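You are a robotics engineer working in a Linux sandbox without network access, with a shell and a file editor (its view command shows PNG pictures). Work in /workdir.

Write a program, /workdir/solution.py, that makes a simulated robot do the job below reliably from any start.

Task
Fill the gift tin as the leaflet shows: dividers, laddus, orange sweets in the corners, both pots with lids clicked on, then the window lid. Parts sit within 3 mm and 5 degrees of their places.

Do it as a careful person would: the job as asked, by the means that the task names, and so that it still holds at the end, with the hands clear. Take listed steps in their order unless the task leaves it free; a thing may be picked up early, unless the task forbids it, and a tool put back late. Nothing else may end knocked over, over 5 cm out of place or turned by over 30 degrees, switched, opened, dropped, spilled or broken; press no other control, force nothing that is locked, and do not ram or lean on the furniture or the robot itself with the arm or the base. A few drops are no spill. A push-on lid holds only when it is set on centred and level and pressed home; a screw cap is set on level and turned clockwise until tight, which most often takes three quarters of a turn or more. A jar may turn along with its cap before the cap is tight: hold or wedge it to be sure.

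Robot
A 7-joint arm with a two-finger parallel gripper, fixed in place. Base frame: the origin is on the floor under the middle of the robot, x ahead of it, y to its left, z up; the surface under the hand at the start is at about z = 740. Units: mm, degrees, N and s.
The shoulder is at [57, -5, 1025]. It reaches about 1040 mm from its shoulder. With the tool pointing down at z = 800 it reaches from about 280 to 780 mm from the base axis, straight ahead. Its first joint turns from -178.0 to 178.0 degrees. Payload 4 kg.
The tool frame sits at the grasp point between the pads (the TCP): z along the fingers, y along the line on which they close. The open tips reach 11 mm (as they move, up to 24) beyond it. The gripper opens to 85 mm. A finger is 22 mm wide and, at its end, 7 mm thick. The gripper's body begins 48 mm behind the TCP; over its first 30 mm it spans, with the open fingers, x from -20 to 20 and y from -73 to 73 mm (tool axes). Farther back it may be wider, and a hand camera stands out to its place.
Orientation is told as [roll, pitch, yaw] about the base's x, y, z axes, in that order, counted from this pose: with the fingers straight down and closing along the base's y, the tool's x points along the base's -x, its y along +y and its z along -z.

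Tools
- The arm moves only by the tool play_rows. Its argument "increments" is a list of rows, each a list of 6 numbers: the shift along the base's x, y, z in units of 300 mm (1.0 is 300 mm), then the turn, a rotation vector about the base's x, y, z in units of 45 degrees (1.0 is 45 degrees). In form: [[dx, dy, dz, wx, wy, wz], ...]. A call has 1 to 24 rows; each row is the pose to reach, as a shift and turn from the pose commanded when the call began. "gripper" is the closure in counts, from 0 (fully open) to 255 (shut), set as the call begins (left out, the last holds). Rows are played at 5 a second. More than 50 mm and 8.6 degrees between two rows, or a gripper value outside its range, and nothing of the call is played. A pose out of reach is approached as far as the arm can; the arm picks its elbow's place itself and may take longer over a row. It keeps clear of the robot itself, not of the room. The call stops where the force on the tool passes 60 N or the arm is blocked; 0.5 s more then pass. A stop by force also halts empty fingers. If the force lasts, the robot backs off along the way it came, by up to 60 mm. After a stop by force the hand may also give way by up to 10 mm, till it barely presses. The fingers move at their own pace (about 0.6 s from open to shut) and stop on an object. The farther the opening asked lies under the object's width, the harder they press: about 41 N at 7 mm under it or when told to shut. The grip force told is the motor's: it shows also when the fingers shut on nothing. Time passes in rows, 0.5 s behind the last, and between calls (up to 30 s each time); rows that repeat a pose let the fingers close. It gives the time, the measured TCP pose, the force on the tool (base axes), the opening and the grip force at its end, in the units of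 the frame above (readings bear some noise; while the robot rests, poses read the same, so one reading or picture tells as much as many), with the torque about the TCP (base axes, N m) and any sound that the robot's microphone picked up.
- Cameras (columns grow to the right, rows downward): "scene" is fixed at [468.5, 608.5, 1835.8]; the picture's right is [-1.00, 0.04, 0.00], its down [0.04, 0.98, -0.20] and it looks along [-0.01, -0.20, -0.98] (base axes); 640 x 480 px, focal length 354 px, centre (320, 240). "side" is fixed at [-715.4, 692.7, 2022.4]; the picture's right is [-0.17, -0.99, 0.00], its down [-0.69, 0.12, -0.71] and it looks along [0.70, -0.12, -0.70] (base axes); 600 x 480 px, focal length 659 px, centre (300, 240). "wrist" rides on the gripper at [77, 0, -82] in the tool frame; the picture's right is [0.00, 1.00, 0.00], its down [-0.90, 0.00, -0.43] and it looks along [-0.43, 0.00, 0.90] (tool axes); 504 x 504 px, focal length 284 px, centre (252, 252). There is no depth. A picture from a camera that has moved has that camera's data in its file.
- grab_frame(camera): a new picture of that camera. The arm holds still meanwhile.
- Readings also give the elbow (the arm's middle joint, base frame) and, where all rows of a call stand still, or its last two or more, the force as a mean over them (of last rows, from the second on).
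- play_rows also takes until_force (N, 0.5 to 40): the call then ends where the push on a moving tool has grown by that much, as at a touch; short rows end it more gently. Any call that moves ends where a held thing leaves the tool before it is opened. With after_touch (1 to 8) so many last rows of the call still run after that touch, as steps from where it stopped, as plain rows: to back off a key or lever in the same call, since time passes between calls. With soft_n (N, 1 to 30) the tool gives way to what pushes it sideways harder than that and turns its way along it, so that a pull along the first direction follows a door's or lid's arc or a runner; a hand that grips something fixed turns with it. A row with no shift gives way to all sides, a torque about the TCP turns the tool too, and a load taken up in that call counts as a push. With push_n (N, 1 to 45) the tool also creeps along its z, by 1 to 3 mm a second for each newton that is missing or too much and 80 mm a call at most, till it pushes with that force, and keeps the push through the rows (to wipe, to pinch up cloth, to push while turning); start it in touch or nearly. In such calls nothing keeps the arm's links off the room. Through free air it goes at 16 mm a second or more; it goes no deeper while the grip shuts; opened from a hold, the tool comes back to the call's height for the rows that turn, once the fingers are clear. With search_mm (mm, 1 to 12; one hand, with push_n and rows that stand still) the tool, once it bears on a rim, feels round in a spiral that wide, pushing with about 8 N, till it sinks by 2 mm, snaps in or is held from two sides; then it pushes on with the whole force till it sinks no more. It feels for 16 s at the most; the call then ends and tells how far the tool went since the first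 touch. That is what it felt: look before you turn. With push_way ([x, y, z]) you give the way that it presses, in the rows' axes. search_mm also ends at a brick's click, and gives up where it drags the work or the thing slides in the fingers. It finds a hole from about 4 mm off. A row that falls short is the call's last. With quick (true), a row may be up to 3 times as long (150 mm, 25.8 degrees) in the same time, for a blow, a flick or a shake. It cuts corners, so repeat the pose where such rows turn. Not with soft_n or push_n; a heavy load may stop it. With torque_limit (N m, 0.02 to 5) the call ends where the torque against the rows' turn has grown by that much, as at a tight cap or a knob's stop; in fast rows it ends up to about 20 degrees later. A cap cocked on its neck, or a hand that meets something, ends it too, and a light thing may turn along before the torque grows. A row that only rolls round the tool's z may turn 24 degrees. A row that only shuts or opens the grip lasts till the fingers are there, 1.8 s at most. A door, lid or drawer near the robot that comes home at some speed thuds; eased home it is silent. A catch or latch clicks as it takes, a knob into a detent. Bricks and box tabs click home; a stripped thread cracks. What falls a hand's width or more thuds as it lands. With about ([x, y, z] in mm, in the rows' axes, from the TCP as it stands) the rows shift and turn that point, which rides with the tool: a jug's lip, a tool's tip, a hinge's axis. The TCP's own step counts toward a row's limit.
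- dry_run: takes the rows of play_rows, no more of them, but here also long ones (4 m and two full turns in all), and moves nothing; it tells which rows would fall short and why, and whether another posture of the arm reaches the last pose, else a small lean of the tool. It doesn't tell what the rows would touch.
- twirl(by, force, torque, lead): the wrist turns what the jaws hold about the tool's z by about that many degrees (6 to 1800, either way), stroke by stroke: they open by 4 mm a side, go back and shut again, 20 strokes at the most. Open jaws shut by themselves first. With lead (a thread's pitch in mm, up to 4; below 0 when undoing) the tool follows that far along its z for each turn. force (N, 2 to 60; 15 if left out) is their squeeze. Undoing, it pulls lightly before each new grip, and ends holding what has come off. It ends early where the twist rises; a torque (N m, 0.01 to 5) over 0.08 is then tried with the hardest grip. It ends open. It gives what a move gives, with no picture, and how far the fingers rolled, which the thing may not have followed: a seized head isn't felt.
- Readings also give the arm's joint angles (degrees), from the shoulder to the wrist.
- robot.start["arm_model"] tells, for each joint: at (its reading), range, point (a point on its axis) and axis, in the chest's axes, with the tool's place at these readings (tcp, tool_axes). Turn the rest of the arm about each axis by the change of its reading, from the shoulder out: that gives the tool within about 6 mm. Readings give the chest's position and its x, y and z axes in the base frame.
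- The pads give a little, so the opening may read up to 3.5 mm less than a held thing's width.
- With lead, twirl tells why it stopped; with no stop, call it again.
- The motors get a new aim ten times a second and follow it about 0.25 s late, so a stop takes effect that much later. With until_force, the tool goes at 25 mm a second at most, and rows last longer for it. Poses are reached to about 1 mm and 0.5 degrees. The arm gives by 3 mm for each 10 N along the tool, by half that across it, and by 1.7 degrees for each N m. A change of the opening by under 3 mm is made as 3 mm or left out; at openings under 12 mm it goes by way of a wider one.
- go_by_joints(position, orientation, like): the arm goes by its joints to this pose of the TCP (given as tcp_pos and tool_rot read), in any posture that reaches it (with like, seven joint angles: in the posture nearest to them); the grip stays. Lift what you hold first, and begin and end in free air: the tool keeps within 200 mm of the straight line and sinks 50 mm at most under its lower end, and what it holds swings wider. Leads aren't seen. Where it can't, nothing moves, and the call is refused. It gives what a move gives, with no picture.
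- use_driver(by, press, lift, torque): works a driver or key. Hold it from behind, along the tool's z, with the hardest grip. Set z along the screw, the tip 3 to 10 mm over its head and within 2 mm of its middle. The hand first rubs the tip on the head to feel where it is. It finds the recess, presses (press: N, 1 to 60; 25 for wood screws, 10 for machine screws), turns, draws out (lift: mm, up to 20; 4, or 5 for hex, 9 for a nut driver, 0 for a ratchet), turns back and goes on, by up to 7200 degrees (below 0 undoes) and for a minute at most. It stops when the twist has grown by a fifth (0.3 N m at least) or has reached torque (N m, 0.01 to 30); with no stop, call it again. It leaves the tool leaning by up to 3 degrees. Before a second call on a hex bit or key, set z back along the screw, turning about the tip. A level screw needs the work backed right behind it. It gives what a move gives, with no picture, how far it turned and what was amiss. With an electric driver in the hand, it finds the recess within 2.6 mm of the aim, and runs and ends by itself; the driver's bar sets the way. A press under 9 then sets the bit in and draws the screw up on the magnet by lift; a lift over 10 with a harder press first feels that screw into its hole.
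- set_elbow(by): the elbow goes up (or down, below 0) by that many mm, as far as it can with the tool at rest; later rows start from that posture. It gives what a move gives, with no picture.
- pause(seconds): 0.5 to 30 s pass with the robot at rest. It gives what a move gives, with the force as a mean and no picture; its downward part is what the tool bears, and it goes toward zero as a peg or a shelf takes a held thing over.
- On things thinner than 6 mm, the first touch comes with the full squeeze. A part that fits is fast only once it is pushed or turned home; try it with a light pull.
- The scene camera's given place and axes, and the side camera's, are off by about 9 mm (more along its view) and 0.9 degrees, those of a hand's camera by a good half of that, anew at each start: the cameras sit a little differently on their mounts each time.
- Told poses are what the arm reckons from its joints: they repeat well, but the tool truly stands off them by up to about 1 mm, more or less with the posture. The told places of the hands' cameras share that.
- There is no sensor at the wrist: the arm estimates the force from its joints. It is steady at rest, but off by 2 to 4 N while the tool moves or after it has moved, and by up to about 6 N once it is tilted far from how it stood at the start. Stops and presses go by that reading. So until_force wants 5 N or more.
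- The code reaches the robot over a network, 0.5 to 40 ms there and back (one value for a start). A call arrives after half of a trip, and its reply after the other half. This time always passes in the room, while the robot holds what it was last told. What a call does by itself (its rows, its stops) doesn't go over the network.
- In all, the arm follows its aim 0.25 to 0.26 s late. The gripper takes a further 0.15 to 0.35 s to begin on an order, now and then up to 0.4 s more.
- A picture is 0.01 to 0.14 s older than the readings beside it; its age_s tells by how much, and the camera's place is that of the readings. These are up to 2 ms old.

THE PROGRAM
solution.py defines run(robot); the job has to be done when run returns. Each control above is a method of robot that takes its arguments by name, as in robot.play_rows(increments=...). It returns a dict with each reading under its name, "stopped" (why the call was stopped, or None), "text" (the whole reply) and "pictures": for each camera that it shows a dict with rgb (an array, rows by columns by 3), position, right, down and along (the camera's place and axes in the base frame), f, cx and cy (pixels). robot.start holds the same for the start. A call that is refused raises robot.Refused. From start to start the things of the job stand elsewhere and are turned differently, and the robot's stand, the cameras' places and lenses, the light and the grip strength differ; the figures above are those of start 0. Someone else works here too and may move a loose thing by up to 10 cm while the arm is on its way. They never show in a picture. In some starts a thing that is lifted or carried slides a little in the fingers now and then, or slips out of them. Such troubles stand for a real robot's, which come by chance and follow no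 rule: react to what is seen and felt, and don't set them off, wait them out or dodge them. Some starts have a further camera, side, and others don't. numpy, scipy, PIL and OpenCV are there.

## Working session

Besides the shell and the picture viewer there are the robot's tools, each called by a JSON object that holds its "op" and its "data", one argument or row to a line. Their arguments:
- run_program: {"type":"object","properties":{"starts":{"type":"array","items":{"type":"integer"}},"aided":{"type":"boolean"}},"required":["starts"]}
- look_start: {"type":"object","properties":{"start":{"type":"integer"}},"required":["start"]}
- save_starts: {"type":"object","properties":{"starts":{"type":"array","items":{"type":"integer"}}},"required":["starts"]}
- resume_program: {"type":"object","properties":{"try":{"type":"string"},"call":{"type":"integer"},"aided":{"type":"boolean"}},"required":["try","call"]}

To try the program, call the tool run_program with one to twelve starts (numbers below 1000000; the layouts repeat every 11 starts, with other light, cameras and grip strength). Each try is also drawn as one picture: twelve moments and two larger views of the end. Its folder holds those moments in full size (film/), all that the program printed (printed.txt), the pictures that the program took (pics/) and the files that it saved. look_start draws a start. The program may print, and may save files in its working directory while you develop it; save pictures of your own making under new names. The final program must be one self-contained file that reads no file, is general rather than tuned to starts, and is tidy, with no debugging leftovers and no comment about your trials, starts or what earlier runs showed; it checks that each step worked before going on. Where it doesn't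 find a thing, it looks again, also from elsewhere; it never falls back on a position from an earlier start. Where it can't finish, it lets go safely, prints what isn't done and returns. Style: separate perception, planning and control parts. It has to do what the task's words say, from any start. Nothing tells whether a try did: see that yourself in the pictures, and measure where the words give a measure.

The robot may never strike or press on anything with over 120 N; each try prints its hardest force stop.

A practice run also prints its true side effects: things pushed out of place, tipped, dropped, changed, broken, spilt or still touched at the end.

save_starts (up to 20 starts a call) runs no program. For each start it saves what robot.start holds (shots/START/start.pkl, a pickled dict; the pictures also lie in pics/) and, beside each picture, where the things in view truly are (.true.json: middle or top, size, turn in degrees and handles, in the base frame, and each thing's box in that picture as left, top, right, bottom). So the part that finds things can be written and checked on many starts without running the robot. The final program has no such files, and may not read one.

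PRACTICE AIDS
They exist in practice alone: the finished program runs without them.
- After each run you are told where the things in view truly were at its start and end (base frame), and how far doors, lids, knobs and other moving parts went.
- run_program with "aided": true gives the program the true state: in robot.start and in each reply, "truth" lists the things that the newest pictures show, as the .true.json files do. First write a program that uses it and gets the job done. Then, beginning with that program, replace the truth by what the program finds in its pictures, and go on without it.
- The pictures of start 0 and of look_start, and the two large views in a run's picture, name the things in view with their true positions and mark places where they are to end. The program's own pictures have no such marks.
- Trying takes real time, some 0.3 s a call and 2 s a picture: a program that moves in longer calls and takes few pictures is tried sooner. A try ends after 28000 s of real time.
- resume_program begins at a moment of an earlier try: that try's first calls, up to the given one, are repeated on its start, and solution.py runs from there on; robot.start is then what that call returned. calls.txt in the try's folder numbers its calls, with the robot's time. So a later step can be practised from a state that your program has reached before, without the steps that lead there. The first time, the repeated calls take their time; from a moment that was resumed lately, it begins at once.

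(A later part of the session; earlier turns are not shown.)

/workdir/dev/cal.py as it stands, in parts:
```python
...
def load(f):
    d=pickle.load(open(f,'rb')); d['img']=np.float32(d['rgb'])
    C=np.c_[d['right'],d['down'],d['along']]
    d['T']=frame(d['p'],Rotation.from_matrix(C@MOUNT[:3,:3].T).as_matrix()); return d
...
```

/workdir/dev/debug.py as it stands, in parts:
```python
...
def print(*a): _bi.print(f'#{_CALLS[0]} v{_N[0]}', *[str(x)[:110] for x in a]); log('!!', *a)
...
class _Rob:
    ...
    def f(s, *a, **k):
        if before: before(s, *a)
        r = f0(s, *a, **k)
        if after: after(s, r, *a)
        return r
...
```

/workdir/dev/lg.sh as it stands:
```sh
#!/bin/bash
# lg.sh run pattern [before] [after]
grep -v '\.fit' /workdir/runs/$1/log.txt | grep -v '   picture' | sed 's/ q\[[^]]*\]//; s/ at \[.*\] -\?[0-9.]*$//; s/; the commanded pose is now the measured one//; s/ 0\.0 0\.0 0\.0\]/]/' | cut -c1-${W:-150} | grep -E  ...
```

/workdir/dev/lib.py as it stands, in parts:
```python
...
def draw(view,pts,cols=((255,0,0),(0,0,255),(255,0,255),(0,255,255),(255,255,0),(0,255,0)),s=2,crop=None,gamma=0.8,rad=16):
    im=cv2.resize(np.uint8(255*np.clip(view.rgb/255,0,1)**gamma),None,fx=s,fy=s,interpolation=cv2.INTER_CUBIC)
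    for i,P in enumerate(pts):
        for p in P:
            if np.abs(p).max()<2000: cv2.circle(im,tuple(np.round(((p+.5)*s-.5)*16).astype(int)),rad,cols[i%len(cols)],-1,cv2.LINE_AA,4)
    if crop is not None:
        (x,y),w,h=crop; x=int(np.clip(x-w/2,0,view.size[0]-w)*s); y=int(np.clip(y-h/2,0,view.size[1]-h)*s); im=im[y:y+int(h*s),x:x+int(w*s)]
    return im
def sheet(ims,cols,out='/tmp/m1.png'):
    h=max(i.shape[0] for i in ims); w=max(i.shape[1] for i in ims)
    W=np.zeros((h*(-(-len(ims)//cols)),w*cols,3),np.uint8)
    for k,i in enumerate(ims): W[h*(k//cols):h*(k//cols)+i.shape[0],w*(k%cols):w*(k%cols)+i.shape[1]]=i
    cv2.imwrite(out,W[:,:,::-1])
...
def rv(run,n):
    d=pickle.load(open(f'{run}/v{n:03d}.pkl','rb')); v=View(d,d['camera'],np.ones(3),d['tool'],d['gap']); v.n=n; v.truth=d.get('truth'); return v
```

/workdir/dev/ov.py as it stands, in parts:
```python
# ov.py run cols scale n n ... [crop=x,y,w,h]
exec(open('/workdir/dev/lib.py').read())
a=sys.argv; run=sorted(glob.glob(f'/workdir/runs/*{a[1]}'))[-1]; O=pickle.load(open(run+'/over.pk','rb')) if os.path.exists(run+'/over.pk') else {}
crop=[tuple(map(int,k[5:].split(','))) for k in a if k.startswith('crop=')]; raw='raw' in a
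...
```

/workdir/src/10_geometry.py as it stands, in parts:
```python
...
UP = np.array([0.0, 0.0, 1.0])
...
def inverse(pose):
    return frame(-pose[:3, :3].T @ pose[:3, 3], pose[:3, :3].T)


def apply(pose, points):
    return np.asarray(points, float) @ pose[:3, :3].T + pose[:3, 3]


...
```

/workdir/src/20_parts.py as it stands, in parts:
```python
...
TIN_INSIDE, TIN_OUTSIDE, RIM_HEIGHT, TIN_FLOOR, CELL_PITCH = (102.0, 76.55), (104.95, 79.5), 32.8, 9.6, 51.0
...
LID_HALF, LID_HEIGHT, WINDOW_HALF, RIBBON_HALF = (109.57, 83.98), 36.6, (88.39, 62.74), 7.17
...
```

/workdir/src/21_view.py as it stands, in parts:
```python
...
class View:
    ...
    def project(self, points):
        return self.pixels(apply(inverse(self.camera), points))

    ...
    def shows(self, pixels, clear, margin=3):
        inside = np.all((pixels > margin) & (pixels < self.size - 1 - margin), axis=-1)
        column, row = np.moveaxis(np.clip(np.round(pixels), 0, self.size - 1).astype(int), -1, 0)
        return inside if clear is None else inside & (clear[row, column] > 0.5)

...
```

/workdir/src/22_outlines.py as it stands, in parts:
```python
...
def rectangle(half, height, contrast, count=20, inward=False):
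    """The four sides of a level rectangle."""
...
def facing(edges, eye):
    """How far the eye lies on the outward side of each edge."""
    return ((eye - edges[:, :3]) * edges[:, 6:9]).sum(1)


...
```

View /tmp/m1.png

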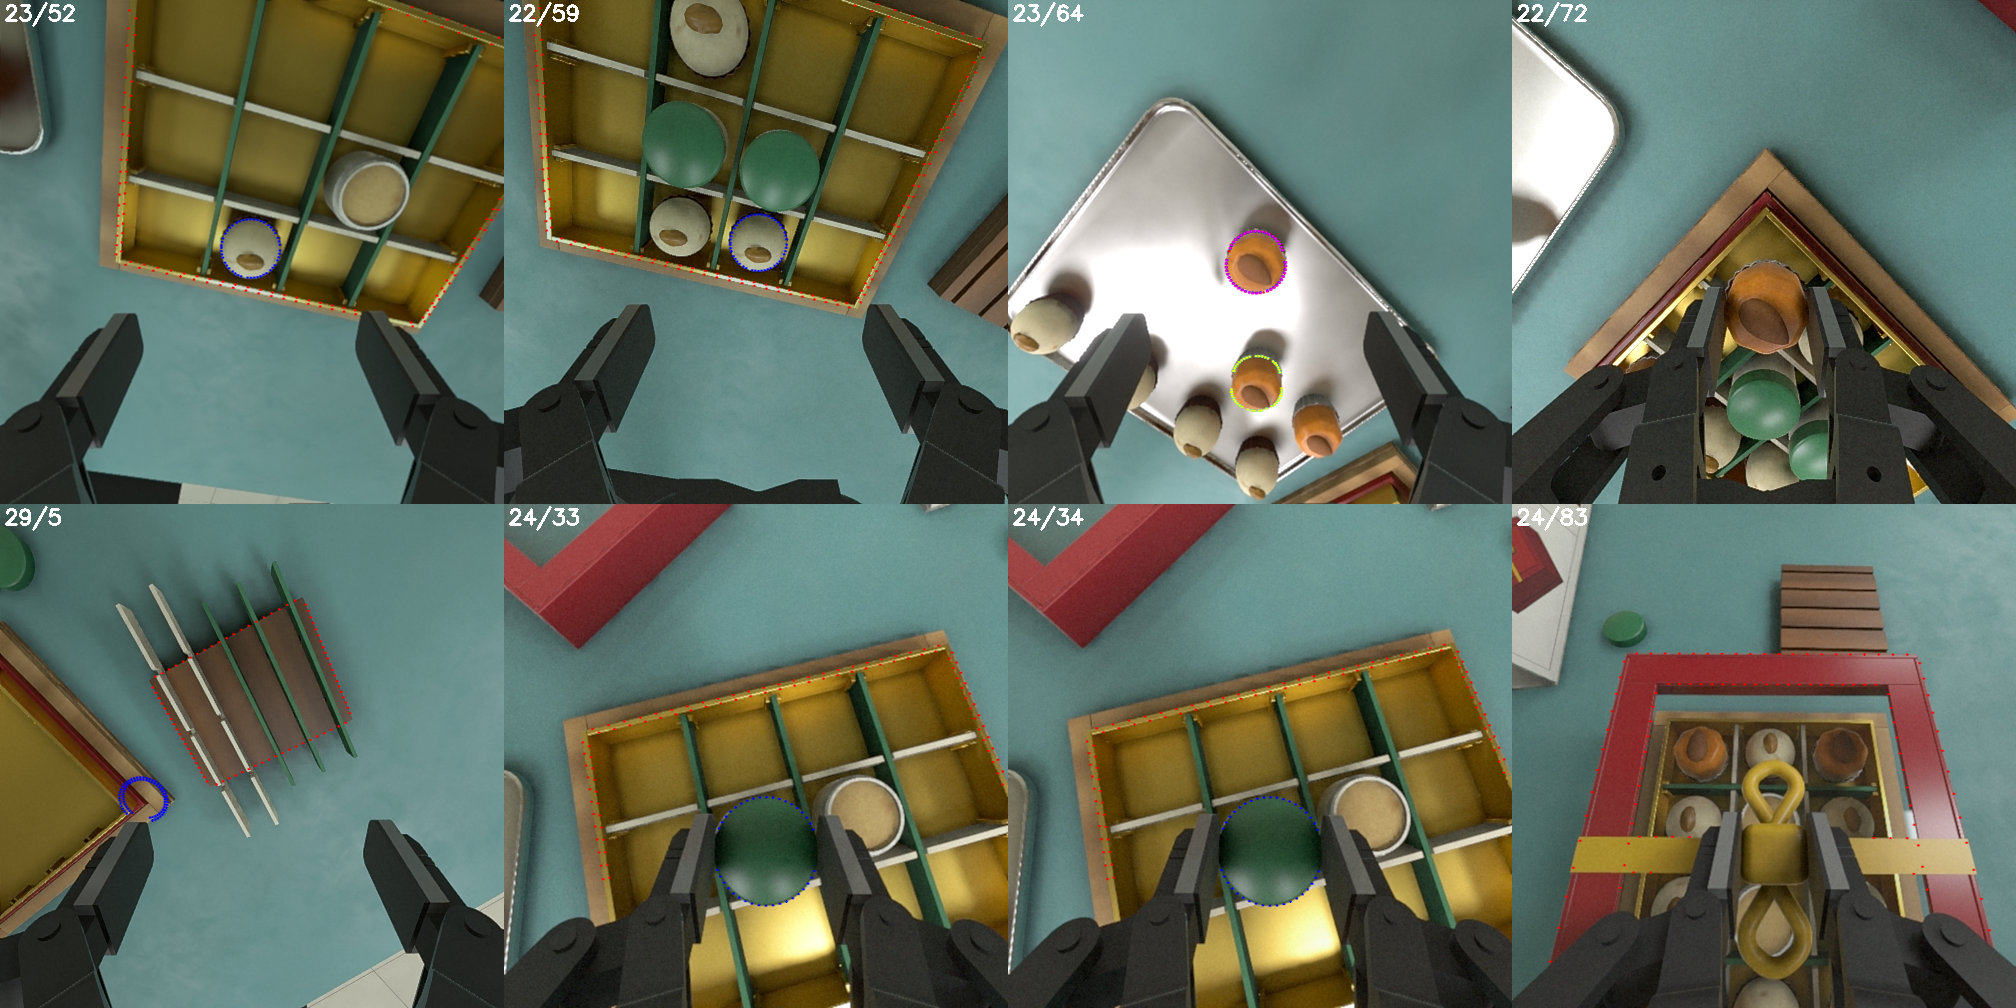

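```bash
cd /workdir; dev/lg.sh 012_start24 '===== pot 0' 0 30 | grep -E 'fit|plan|lower|TRUTH' | cut -c1-120; grep -E '\.fit pot v(29|32) ' runs/012_start24/log.txt | cut -c1-110; echo; dev/lg.sh 012_start24 '===== window lid' 0 34 | head -36 | cut -c1-125; python - <<'P'
exec(open('/workdir/dev/lib.py').read())
ims=[]
for s,n in ((24,28),(24,30),(24,31),(24,82),(23,32),(23,33),(23,34),(23,36)):
    run=f'runs/012_start{s}'; O=pickle.load(open(run+'/over.pk','rb'))
    im=draw(rv(run,n),[o[0] for o in O.get(n,[])],s=1,rad=10).copy(); cv2.putText(im,f'{s}/{n}',(4,20),0,.7,(255,255,255),2); ims.append(im)
sheet(ims,4)
P
```

```text
  plan 2.0 at [695.4 62.8 744.6] lean 0 twist -18 spin 0 side -90 stretch 642
   fit pot v26 x[0.1 0.6 0.0] 82/96 c1.00
  plan 2.0 at [694.8 63.1 744.6] lean 0 twist -18 spin 0 side -90 stretch 642
   fit rim v27 x[0.2 -0.2 0.0] 79/88 c0.00
   TRUTH held nut powder pot [636.0, -175.0, 795.0] d[0.0 0.0 -1.0] yaw -90.0 tilt 0
   fit pot v27 x[0.1 0.1 -0.3] 71/83 c1.00
  lower True [0.2 0.2 2.5 -0.2 -0.1 0.2]
   fit rim v28 x[-0.3 0.4 0.0] 120/129 c0.00
   TRUTH placed nut powder pot [637.0, -175.0, 766.0] d[1.0 0.8 -0.2] yaw -90.0 tilt 0
   fit pot v28 x[0.4 -0.2 0.0] 91/96 c0.52
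  plan 2.0 at [680.9 -2.7 744.6] lean 0 twist -12 spin 0 side -90 stretch 625
   fit pot v29 x[0.4 -0.2 0.0] 80/96 c1.00
  plan 2.0 at [681.1 -2.4 744.6] lean 0 twist -12 spin 0 side -90 stretch 625
   .fit pot v29 x[-0.3 0.4 -1.2 0.0 0.0 0.0] 80/96 c1.00 at [680.5 -2.3 743.4] 0.0
   .fit pot v29 x[-0.1 0.1 0.0 0.0 0.0 0.0] 79/96 c1.00 at [681.1 -2.4 744.6] 0.0

===== window lid 0 t=836
  plan 20.6 at [925.9 -87.9 740.6] lean 48 twist 42 spin 180 side 0 stretch 708
   #506 n=10 z=864.5 e[0.0 0.3 0.2 0.1 0.0 0.0] F[0 0 0] gap 85.3/85 g0 
   fit window lid v82 x[-2.9 -2.5 0.0 0.0 0.0 -0.1] 113/117 c1.00
  plan 20.6 at [924.9 -91.6 740.6] lean 48 twist 42 spin 180 side 0 stretch 708
   #509 n=1 z=849.2 e[0.4 0.2 -0.1 0.1 0.0 0.0] F[-1 1 1] gap 50.4/50 g0 
   #510 n=15 until=7 z=804.0 e[0.2 0.3 -0.3 0.1 0.0 0.0] F[-1 0 1] gap 50.4/50 g0 
   #511 n=3 z=804.0 e[0.1 0.3 -0.2] F[-1 0 0] gap 26.0/0 g36 
   #512 n=5 z=866.3 e[0.0 -0.4 0.2 -0.1 0.1 0.0] F[-1 2 -1] gap 26.0/0 g36 
   #513 n=24 z=860.9 e[-0.3 -0.4 -0.1 -0.2 -0.1 0.2] F[0 0 0] gap 26.0/0 g36 
   TRUTH held short divider [636.0, -201.0, 760.0] d[-0.4 1.0 -64.7] yaw 0.0 tilt 0
   fit window lid v83 x[0.3 -0.2 0.5 -0.1 -0.1 0.0] 85/101 c0.73
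   #516 n=1 z=858.5 e[-0.5 -0.5 -0.1 0.0 0.1 -0.1] F[0 0 -2] gap 26.0/0 g36 
   #517 n=7 until=6 z=841.7 e[0.2 0.5 0.1 0.0 0.1 0.0] F[0 1 -1] gap 26.0/0 g36 
   #518 n=17 z=838.2 e[0.1 -0.1 -0.5 0.1 0.1 0.0] F[1 0 -2] gap 26.0/0 g36 
   #519 n=17 z=835.4 e[0.3 0.7 0.2 0.0 0.1 0.0] F[0 1 -2] gap 26.0/0 g36 
   #520 n=17 z=832.6 e[0.2 0.4 0.2 0.0 0.1 0.0] F[0 0 -3] gap 26.0/0 g35 
   #521 n=17 z=829.7 e[-0.1 -0.1 0.1 0.1 0.1 -0.4] F[-1 1 -2] gap 26.0/0 g36 
   #522 n=17 z=826.4 e[0.7 -0.1 -0.3 0.1 0.1 -0.3] F[0 1 -2] gap 26.0/0 g36 
   #523 n=17 z=823.5 e[-0.2 0.1 0.1 -0.2 0.1 -0.2] F[0 0 -3] gap 26.0/0 g36 
   #524 n=17 z=821.1 e[0.5 -0.2 0.6 -0.2 0.1 0.0] F[1 0 3] gap 26.0/0 g36 
   #525 n=6 until=6.0 z=821.1 e[0.3 0.0 8.5 -0.3 0.1 0.1] F[0 0 1] gap 26.0/0 g36 stopped in row 5: touch
  seat False [0.3 0.0 4.5 -0.3 0.1 0.1]
   #526 n=2 z=825.6 e[-0.3 0.4 -0.5 0.2 0.0 0.1] F[0 1 -2] gap 26.0/0 g36 
   #527 n=4 z=866.8 e[-0.4 -0.2 0.5 0.1 0.0 0.0] F[1 1 -5] gap 26.0/0 g36 
   #528 n=5 z=859.8 e[0.1 -0.3 -0.8 -0.2 0.1 0.2] F[0 0 -2] gap 26.0/0 g36 
   TRUTH held short divider [635.0, -201.0, 760.0] d[-1.4 1.0 -64.2] yaw 0.0 tilt 0
   fit window lid v84 x[-0.2 0.0 0.0 0.1 0.2 0.0] 85/101 c0.72
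   #531 n=1 z=858.9 e[0.1 1.0 0.4 0.0 0.0 0.2] F[1 0 -1] gap 26.0/0 g36 
   #532 n=7 until=6 z=841.4 e[-0.5 -0.4 -0.1 0.0 0.0 -0.3] F[0 1 -1] gap 26.0/0 g36 
   #533 n=17 z=838.3 e[0.6 0.2 -0.1 0.1 0.0 0.1] F[0 0 -2] gap 26.0/0 g36 
   #534 n=17 z=836.0 e[0.1 -0.3 0.7 0.1 0.1 -0.1] F[0 0 -3] gap 26.0/0 g35 
   #535 n=17 z=833.4 e[0.8 -0.3 0.4 0.2 0.2 -0.2] F[-2 0 -2] gap 26.0/0 g36 
   #536 n=17 z=830.6 e[0.7 -0.6 0.2 0.2 0.0 -0.2] F[-1 2 -3] gap 26.0/0 g36 
   #537 n=17 z=828.3 e[-0.1 0.3 0.7 0.0 0.0 -0.2] F[1 -1 -2] gap 26.0/0 g35 
--
```

View /tmp/m1.png

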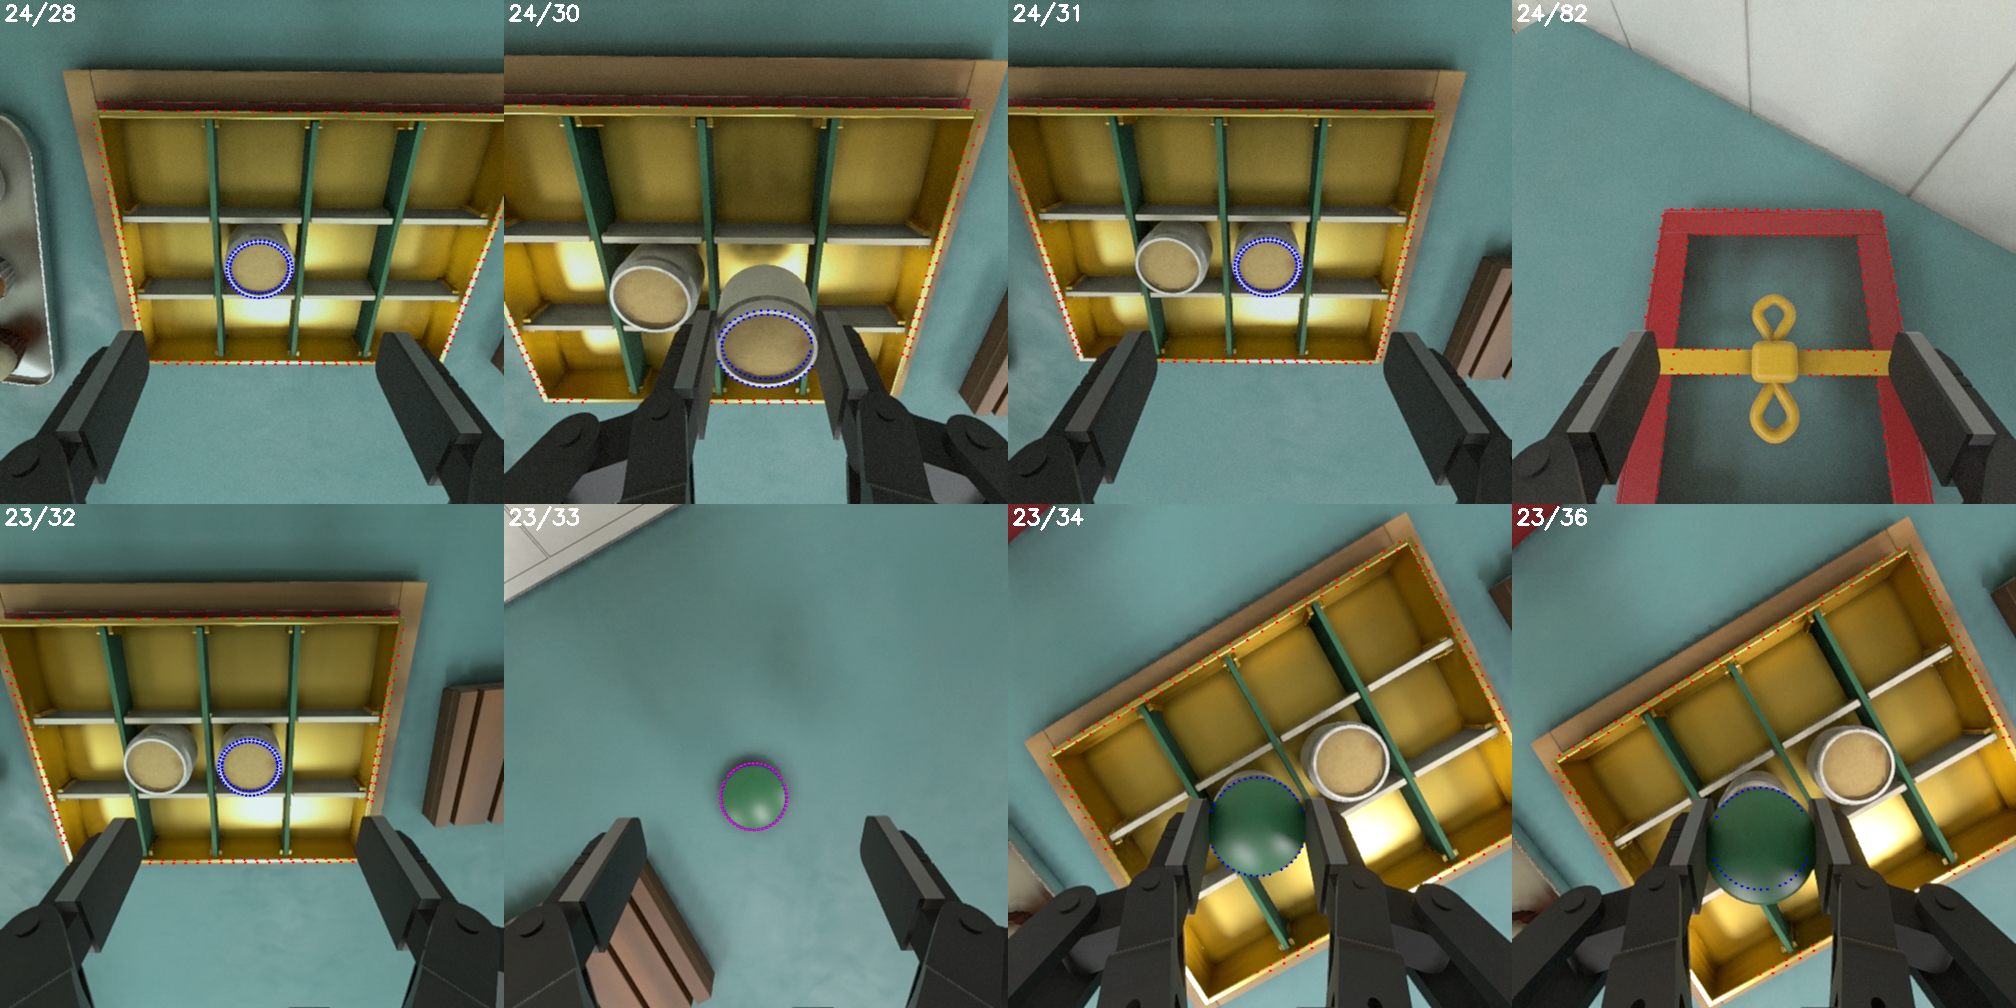

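```bash
cd /workdir; for s in 22 23 24 27 29 30; do echo $s $(dev/lg.sh 012_start$s '===== window' 0 400 | grep -E '^  seat|^  plan' | sed 's/ at \[[^]]*\]//' | awk '/seat/{printf "%s ",$5} /plan/&&!p{printf "%s | ",$0;p=1}'); done; python - <<'P'
exec(open('/workdir/dev/lib.py').read())
run='runs/012_start22'; st=pickle.load(open(sorted(glob.glob(run+'/state_*'),key=lambda f:int(f.split('_')[-1][:-3]))[0],'rb')); tin=st['fixtures']['tin']
v=rv(run,2); ims=[]
pts=[v.project(apply(tin,rectangle(TIN_OUTSIDE,h,UP,12)[:,:3])) for h in (13,17.5)]
for n in (6,7,8,9):
    v=rv(run,n); print(n, apply(inverse(tin),v.camera[:3,3]))
for run,n in (('runs/012_start22',5),('runs/012_start22',72),('runs/012_start29',5)):
    st=pickle.load(open(sorted(glob.glob(run+'/state_*'),key=lambda f:int(f.split('_')[-1][:-3]))[0],'rb')); tin=st['fixtures']['tin']
    v=rv(run,n); eye=apply(inverse(tin),v.camera[:3,3]); pts=[]
    for half,h in ((TIN_OUTSIDE,32.8),(TIN_OUTSIDE,17.5),(TIN_OUTSIDE,13),(LID_HALF,17.5)):
        e=rectangle(half,h,UP,14); pts.append(v.project(apply(tin,e[facing(e,eye)>0][:,:3])))
    a=np.vstack(pts); a=a[v.shows(a,None)]
    ims.append(draw(v,pts,s=3,crop=(np.median(a,0),200,200),rad=20))
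sheet(ims,3)
P
```

```text
22 plan 30.8 lean 51 twist 3 spin 0 side -90 stretch 702 | 5.4 5.7 5.2 5.5 5.9 5.4 5.5 5.5
23 plan 18.0 lean 42 twist 17 spin 0 side 0 stretch 702 | 5.2 5.1 5.0 5.2 5.2 5.0 5.1 5.1 5.5 5.2 5.2 5.1
24 plan 20.6 lean 48 twist 42 spin 180 side 0 stretch 708 | 4.5 4.8 4.6 4.7 4.9 4.7 4.6 5.0 4.4 4.6 4.7 4.9
27 plan 32.4 lean 57 twist 39 spin 180 side -8 stretch 712 | 4.9 5.1 5.2 5.0 4.9 5.3 5.0 5.1 34.0 38.7 5.1 5.0
29 plan 29.6 lean 48 twist 19 spin 0 side -90 stretch 703 | 5.9 5.7 5.4 5.6 5.5 5.6 5.8 5.5 5.6 5.6 5.4 5.7
30 plan 13.0 lean 30 twist 7 spin 0 side -0 stretch 705 | 5.2 5.2 5.6 5.4 5.2 5.4 5.4 5.4 5.3 5.4 5.3 5.4
6 [310.42 -38.26 299.23]
7 [-385.79  -56.54  300.13]
8 [-92.08 140.81 298.63]
9 [446.49 107.32 299.13]
```

View /tmp/m1.png

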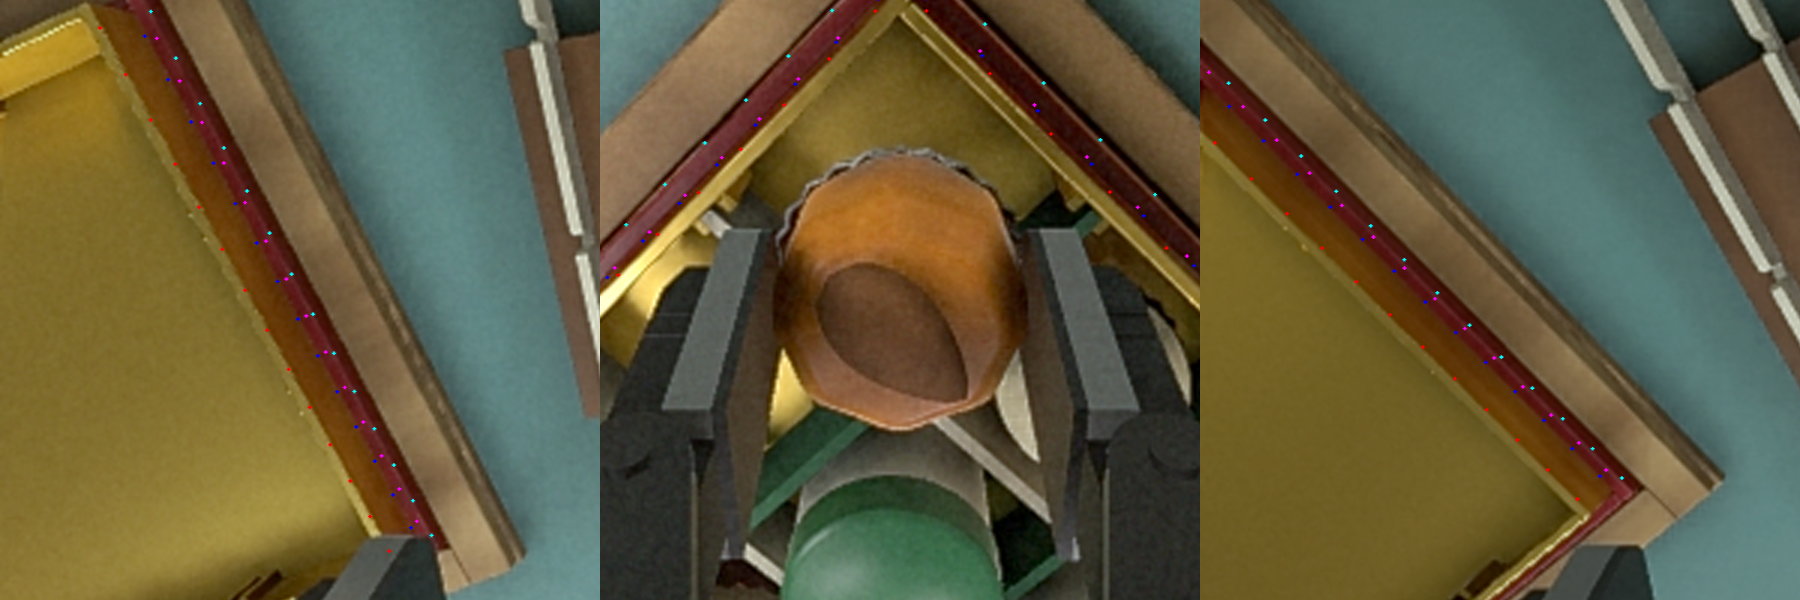

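```bash
cd /workdir; wc -l src/* dev/*.py; cat src/00_header* src/10_geometry* src/20_parts*
```

```text
    15 src/00_header.py
    85 src/10_geometry.py
    39 src/20_parts.py
   197 src/21_view.py
   157 src/22_outlines.py
    60 src/23_finders.py
   152 src/24_measuring.py
   134 src/30_planning.py
   118 src/31_grips.py
    99 src/40_control.py
   192 src/50_bench.py
   256 src/60_packer.py
    56 dev/base.py
    78 dev/cal.py
    80 dev/debug.py
    32 dev/dims.py
    48 dev/ex1.py
    64 dev/ex2.py
    42 dev/joint.py
    36 dev/lib.py
    13 dev/mont.py
    11 dev/ov.py
     4 dev/sub.py
    46 dev/t1.py
    89 dev/t2.py
    12 dev/t3.py
    16 dev/t4.py
    19 dev/zoom.py
  2150 total
"""Fills the gift tin as its leaflet shows, with a 7-joint arm, a parallel gripper and cameras.

Lengths are in mm, angles in degrees and forces in N; poses are 4 x 4 matrices in the base frame.
"""

import itertools
import re
from dataclasses import dataclass
from functools import cached_property, partial

import cv2
import numpy as np
from scipy.optimize import least_squares
from scipy.spatial.transform import Rotation

# ----------------------------------------------------------------------------------------------
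# Geometry
# ----------------------------------------------------------------------------------------------

UP = np.array([0.0, 0.0, 1.0])
TOOL_DOWN = np.diag([-1.0, 1.0, -1.0])


def turn(axis, degrees):
    return Rotation.from_euler(axis, degrees, degrees=True).as_matrix()


def frame(position=(0, 0, 0), rotation=None):
    """A 4 x 4 pose."""
    pose = np.eye(4)
    pose[:3, 3] = position
    if rotation is not None:
        pose[:3, :3] = rotation
    return pose


def level(x, y, z, yaw=0.0):
    """The pose of a thing that stands upright."""
    return frame((x, y, z), turn("z", yaw))


def nudge(vector):
    """A pose from a shift (mm) and a rotation vector (degrees)."""
    return frame(vector[:3], Rotation.from_rotvec(vector[3:6], degrees=True).as_matrix())


def inverse(pose):
    return frame(-pose[:3, :3].T @ pose[:3, 3], pose[:3, :3].T)


def apply(pose, points):
    return np.asarray(points, float) @ pose[:3, :3].T + pose[:3, 3]


def shifted(pose, by):
    return frame(pose[:3, 3] + by, pose[:3, :3])


def raised(pose, height):
    return shifted(pose, UP * height)


def offset(start, goal):
    """Shift and rotation vector, in base axes, that lead from one pose to another."""
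    spin = Rotation.from_matrix(goal[:3, :3] @ start[:3, :3].T).as_rotvec(degrees=True)
    return np.r_[goal[:3, 3] - start[:3, 3], spin]


def moved(pose, way):
    """The pose after a shift and a turn, both in base axes."""
    return frame(pose[:3, 3] + way[:3], nudge(way)[:3, :3] @ pose[:3, :3])


def wrap(angle, period=360.0):
    return (angle + period / 2) % period - period / 2


def yaw_of(pose):
    """Heading of a thing or of the tool, read from its y axis."""
    return np.degrees(np.arctan2(-pose[0, 1], pose[1, 1]))


def tilt_of(pose):
    return np.degrees(np.arccos(np.clip(pose[2, 2], -1, 1)))


def apart(a, b):
    """Horizontal distance of two poses."""
    return np.linalg.norm(a[:2, 3] - b[:2, 3])


def unit(vectors):
    vectors = np.asarray(vectors, float)
    return vectors / np.maximum(np.linalg.norm(vectors, axis=-1, keepdims=True), 1e-9)


def box_corners(xs, ys, zs):
    return np.array(list(itertools.product(xs, ys, zs)), float)


# ----------------------------------------------------------------------------------------------
# Sizes of the gripper and of the parts
# ----------------------------------------------------------------------------------------------

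OPEN_GAP = 85.2
CAMERA_MOUNT = frame((76.9, 0, -81.5), turn("y", -25.5) @ turn("z", 90))

# A thing's frame stands in the middle of its foot, x along its length. Pairs are half sizes.
TABLE_HEIGHT = 740.0
TIN_INSIDE, TIN_OUTSIDE, RIM_HEIGHT, TIN_FLOOR, CELL_PITCH = (102.0, 76.55), (104.95, 79.5), 32.8, 9.6, 51.0
FRAME_HALF, FRAME_HEIGHT = (124.64, 99.15), 12.2
RACK_HALF, RACK_HEIGHT, RACK_FLOOR, RACK_SLOTS = (50.2, 65.9), 18.8, 12.0, (-54, -27, 0, 27, 54)
LID_HALF, LID_HEIGHT, WINDOW_HALF, RIBBON_HALF = (109.57, 83.98), 36.6, (88.39, 62.74), 7.17
BOW_HALF, BOW_TOP, KNOB_TOP = (45.0, 9.0), 43.5, 55.0
LEAFLET_HALF, LEAFLET_DEPTH, LEAFLET_HEIGHT = 210.0, 150.0, 257.0
DIVIDER_THICKNESS, DIVIDER_HEIGHT, TRAY_FLOOR = 3.0, 20.0, 4.0


def lies_in(tin, pose):
    return bool(np.all(np.abs((inverse(tin) @ pose)[:2, 3]) < TIN_OUTSIDE))


def tip_reach(gap):
    """How far the finger tips stand beyond the TCP at this opening."""
    return float(np.interp(gap, (8.4, 25.1, 45.2, 65.4, OPEN_GAP), (24.2, 23.8, 21.7, 17.7, 11.2)))


def gripper_solids(gap):
    """Convex pieces, in the tool frame, that together enclose the fingers and the palm."""
    tip, solids = tip_reach(gap), [box_corners((-38, 20), (-38, 38), (-78, -49))]
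    for side in (-1, 1):
        solids.append(box_corners((-11, 11), side * (gap / 2 + np.array([0, 7.0])), (tip - 38, tip)))
        knuckle = box_corners((-14, 14), side * (gap / 2 + np.array([1, 21.0])), [tip - 36])
        back = box_corners((-8, 8), side * (gap / 2 + np.array([7, 11.0])), [tip - 6])
        root = box_corners((-19, 19), side * np.array([8.0, 50 + gap / 4]), [-72])
        solids += [np.vstack([back, knuckle]), np.vstack([knuckle, root])]
    return solids
```

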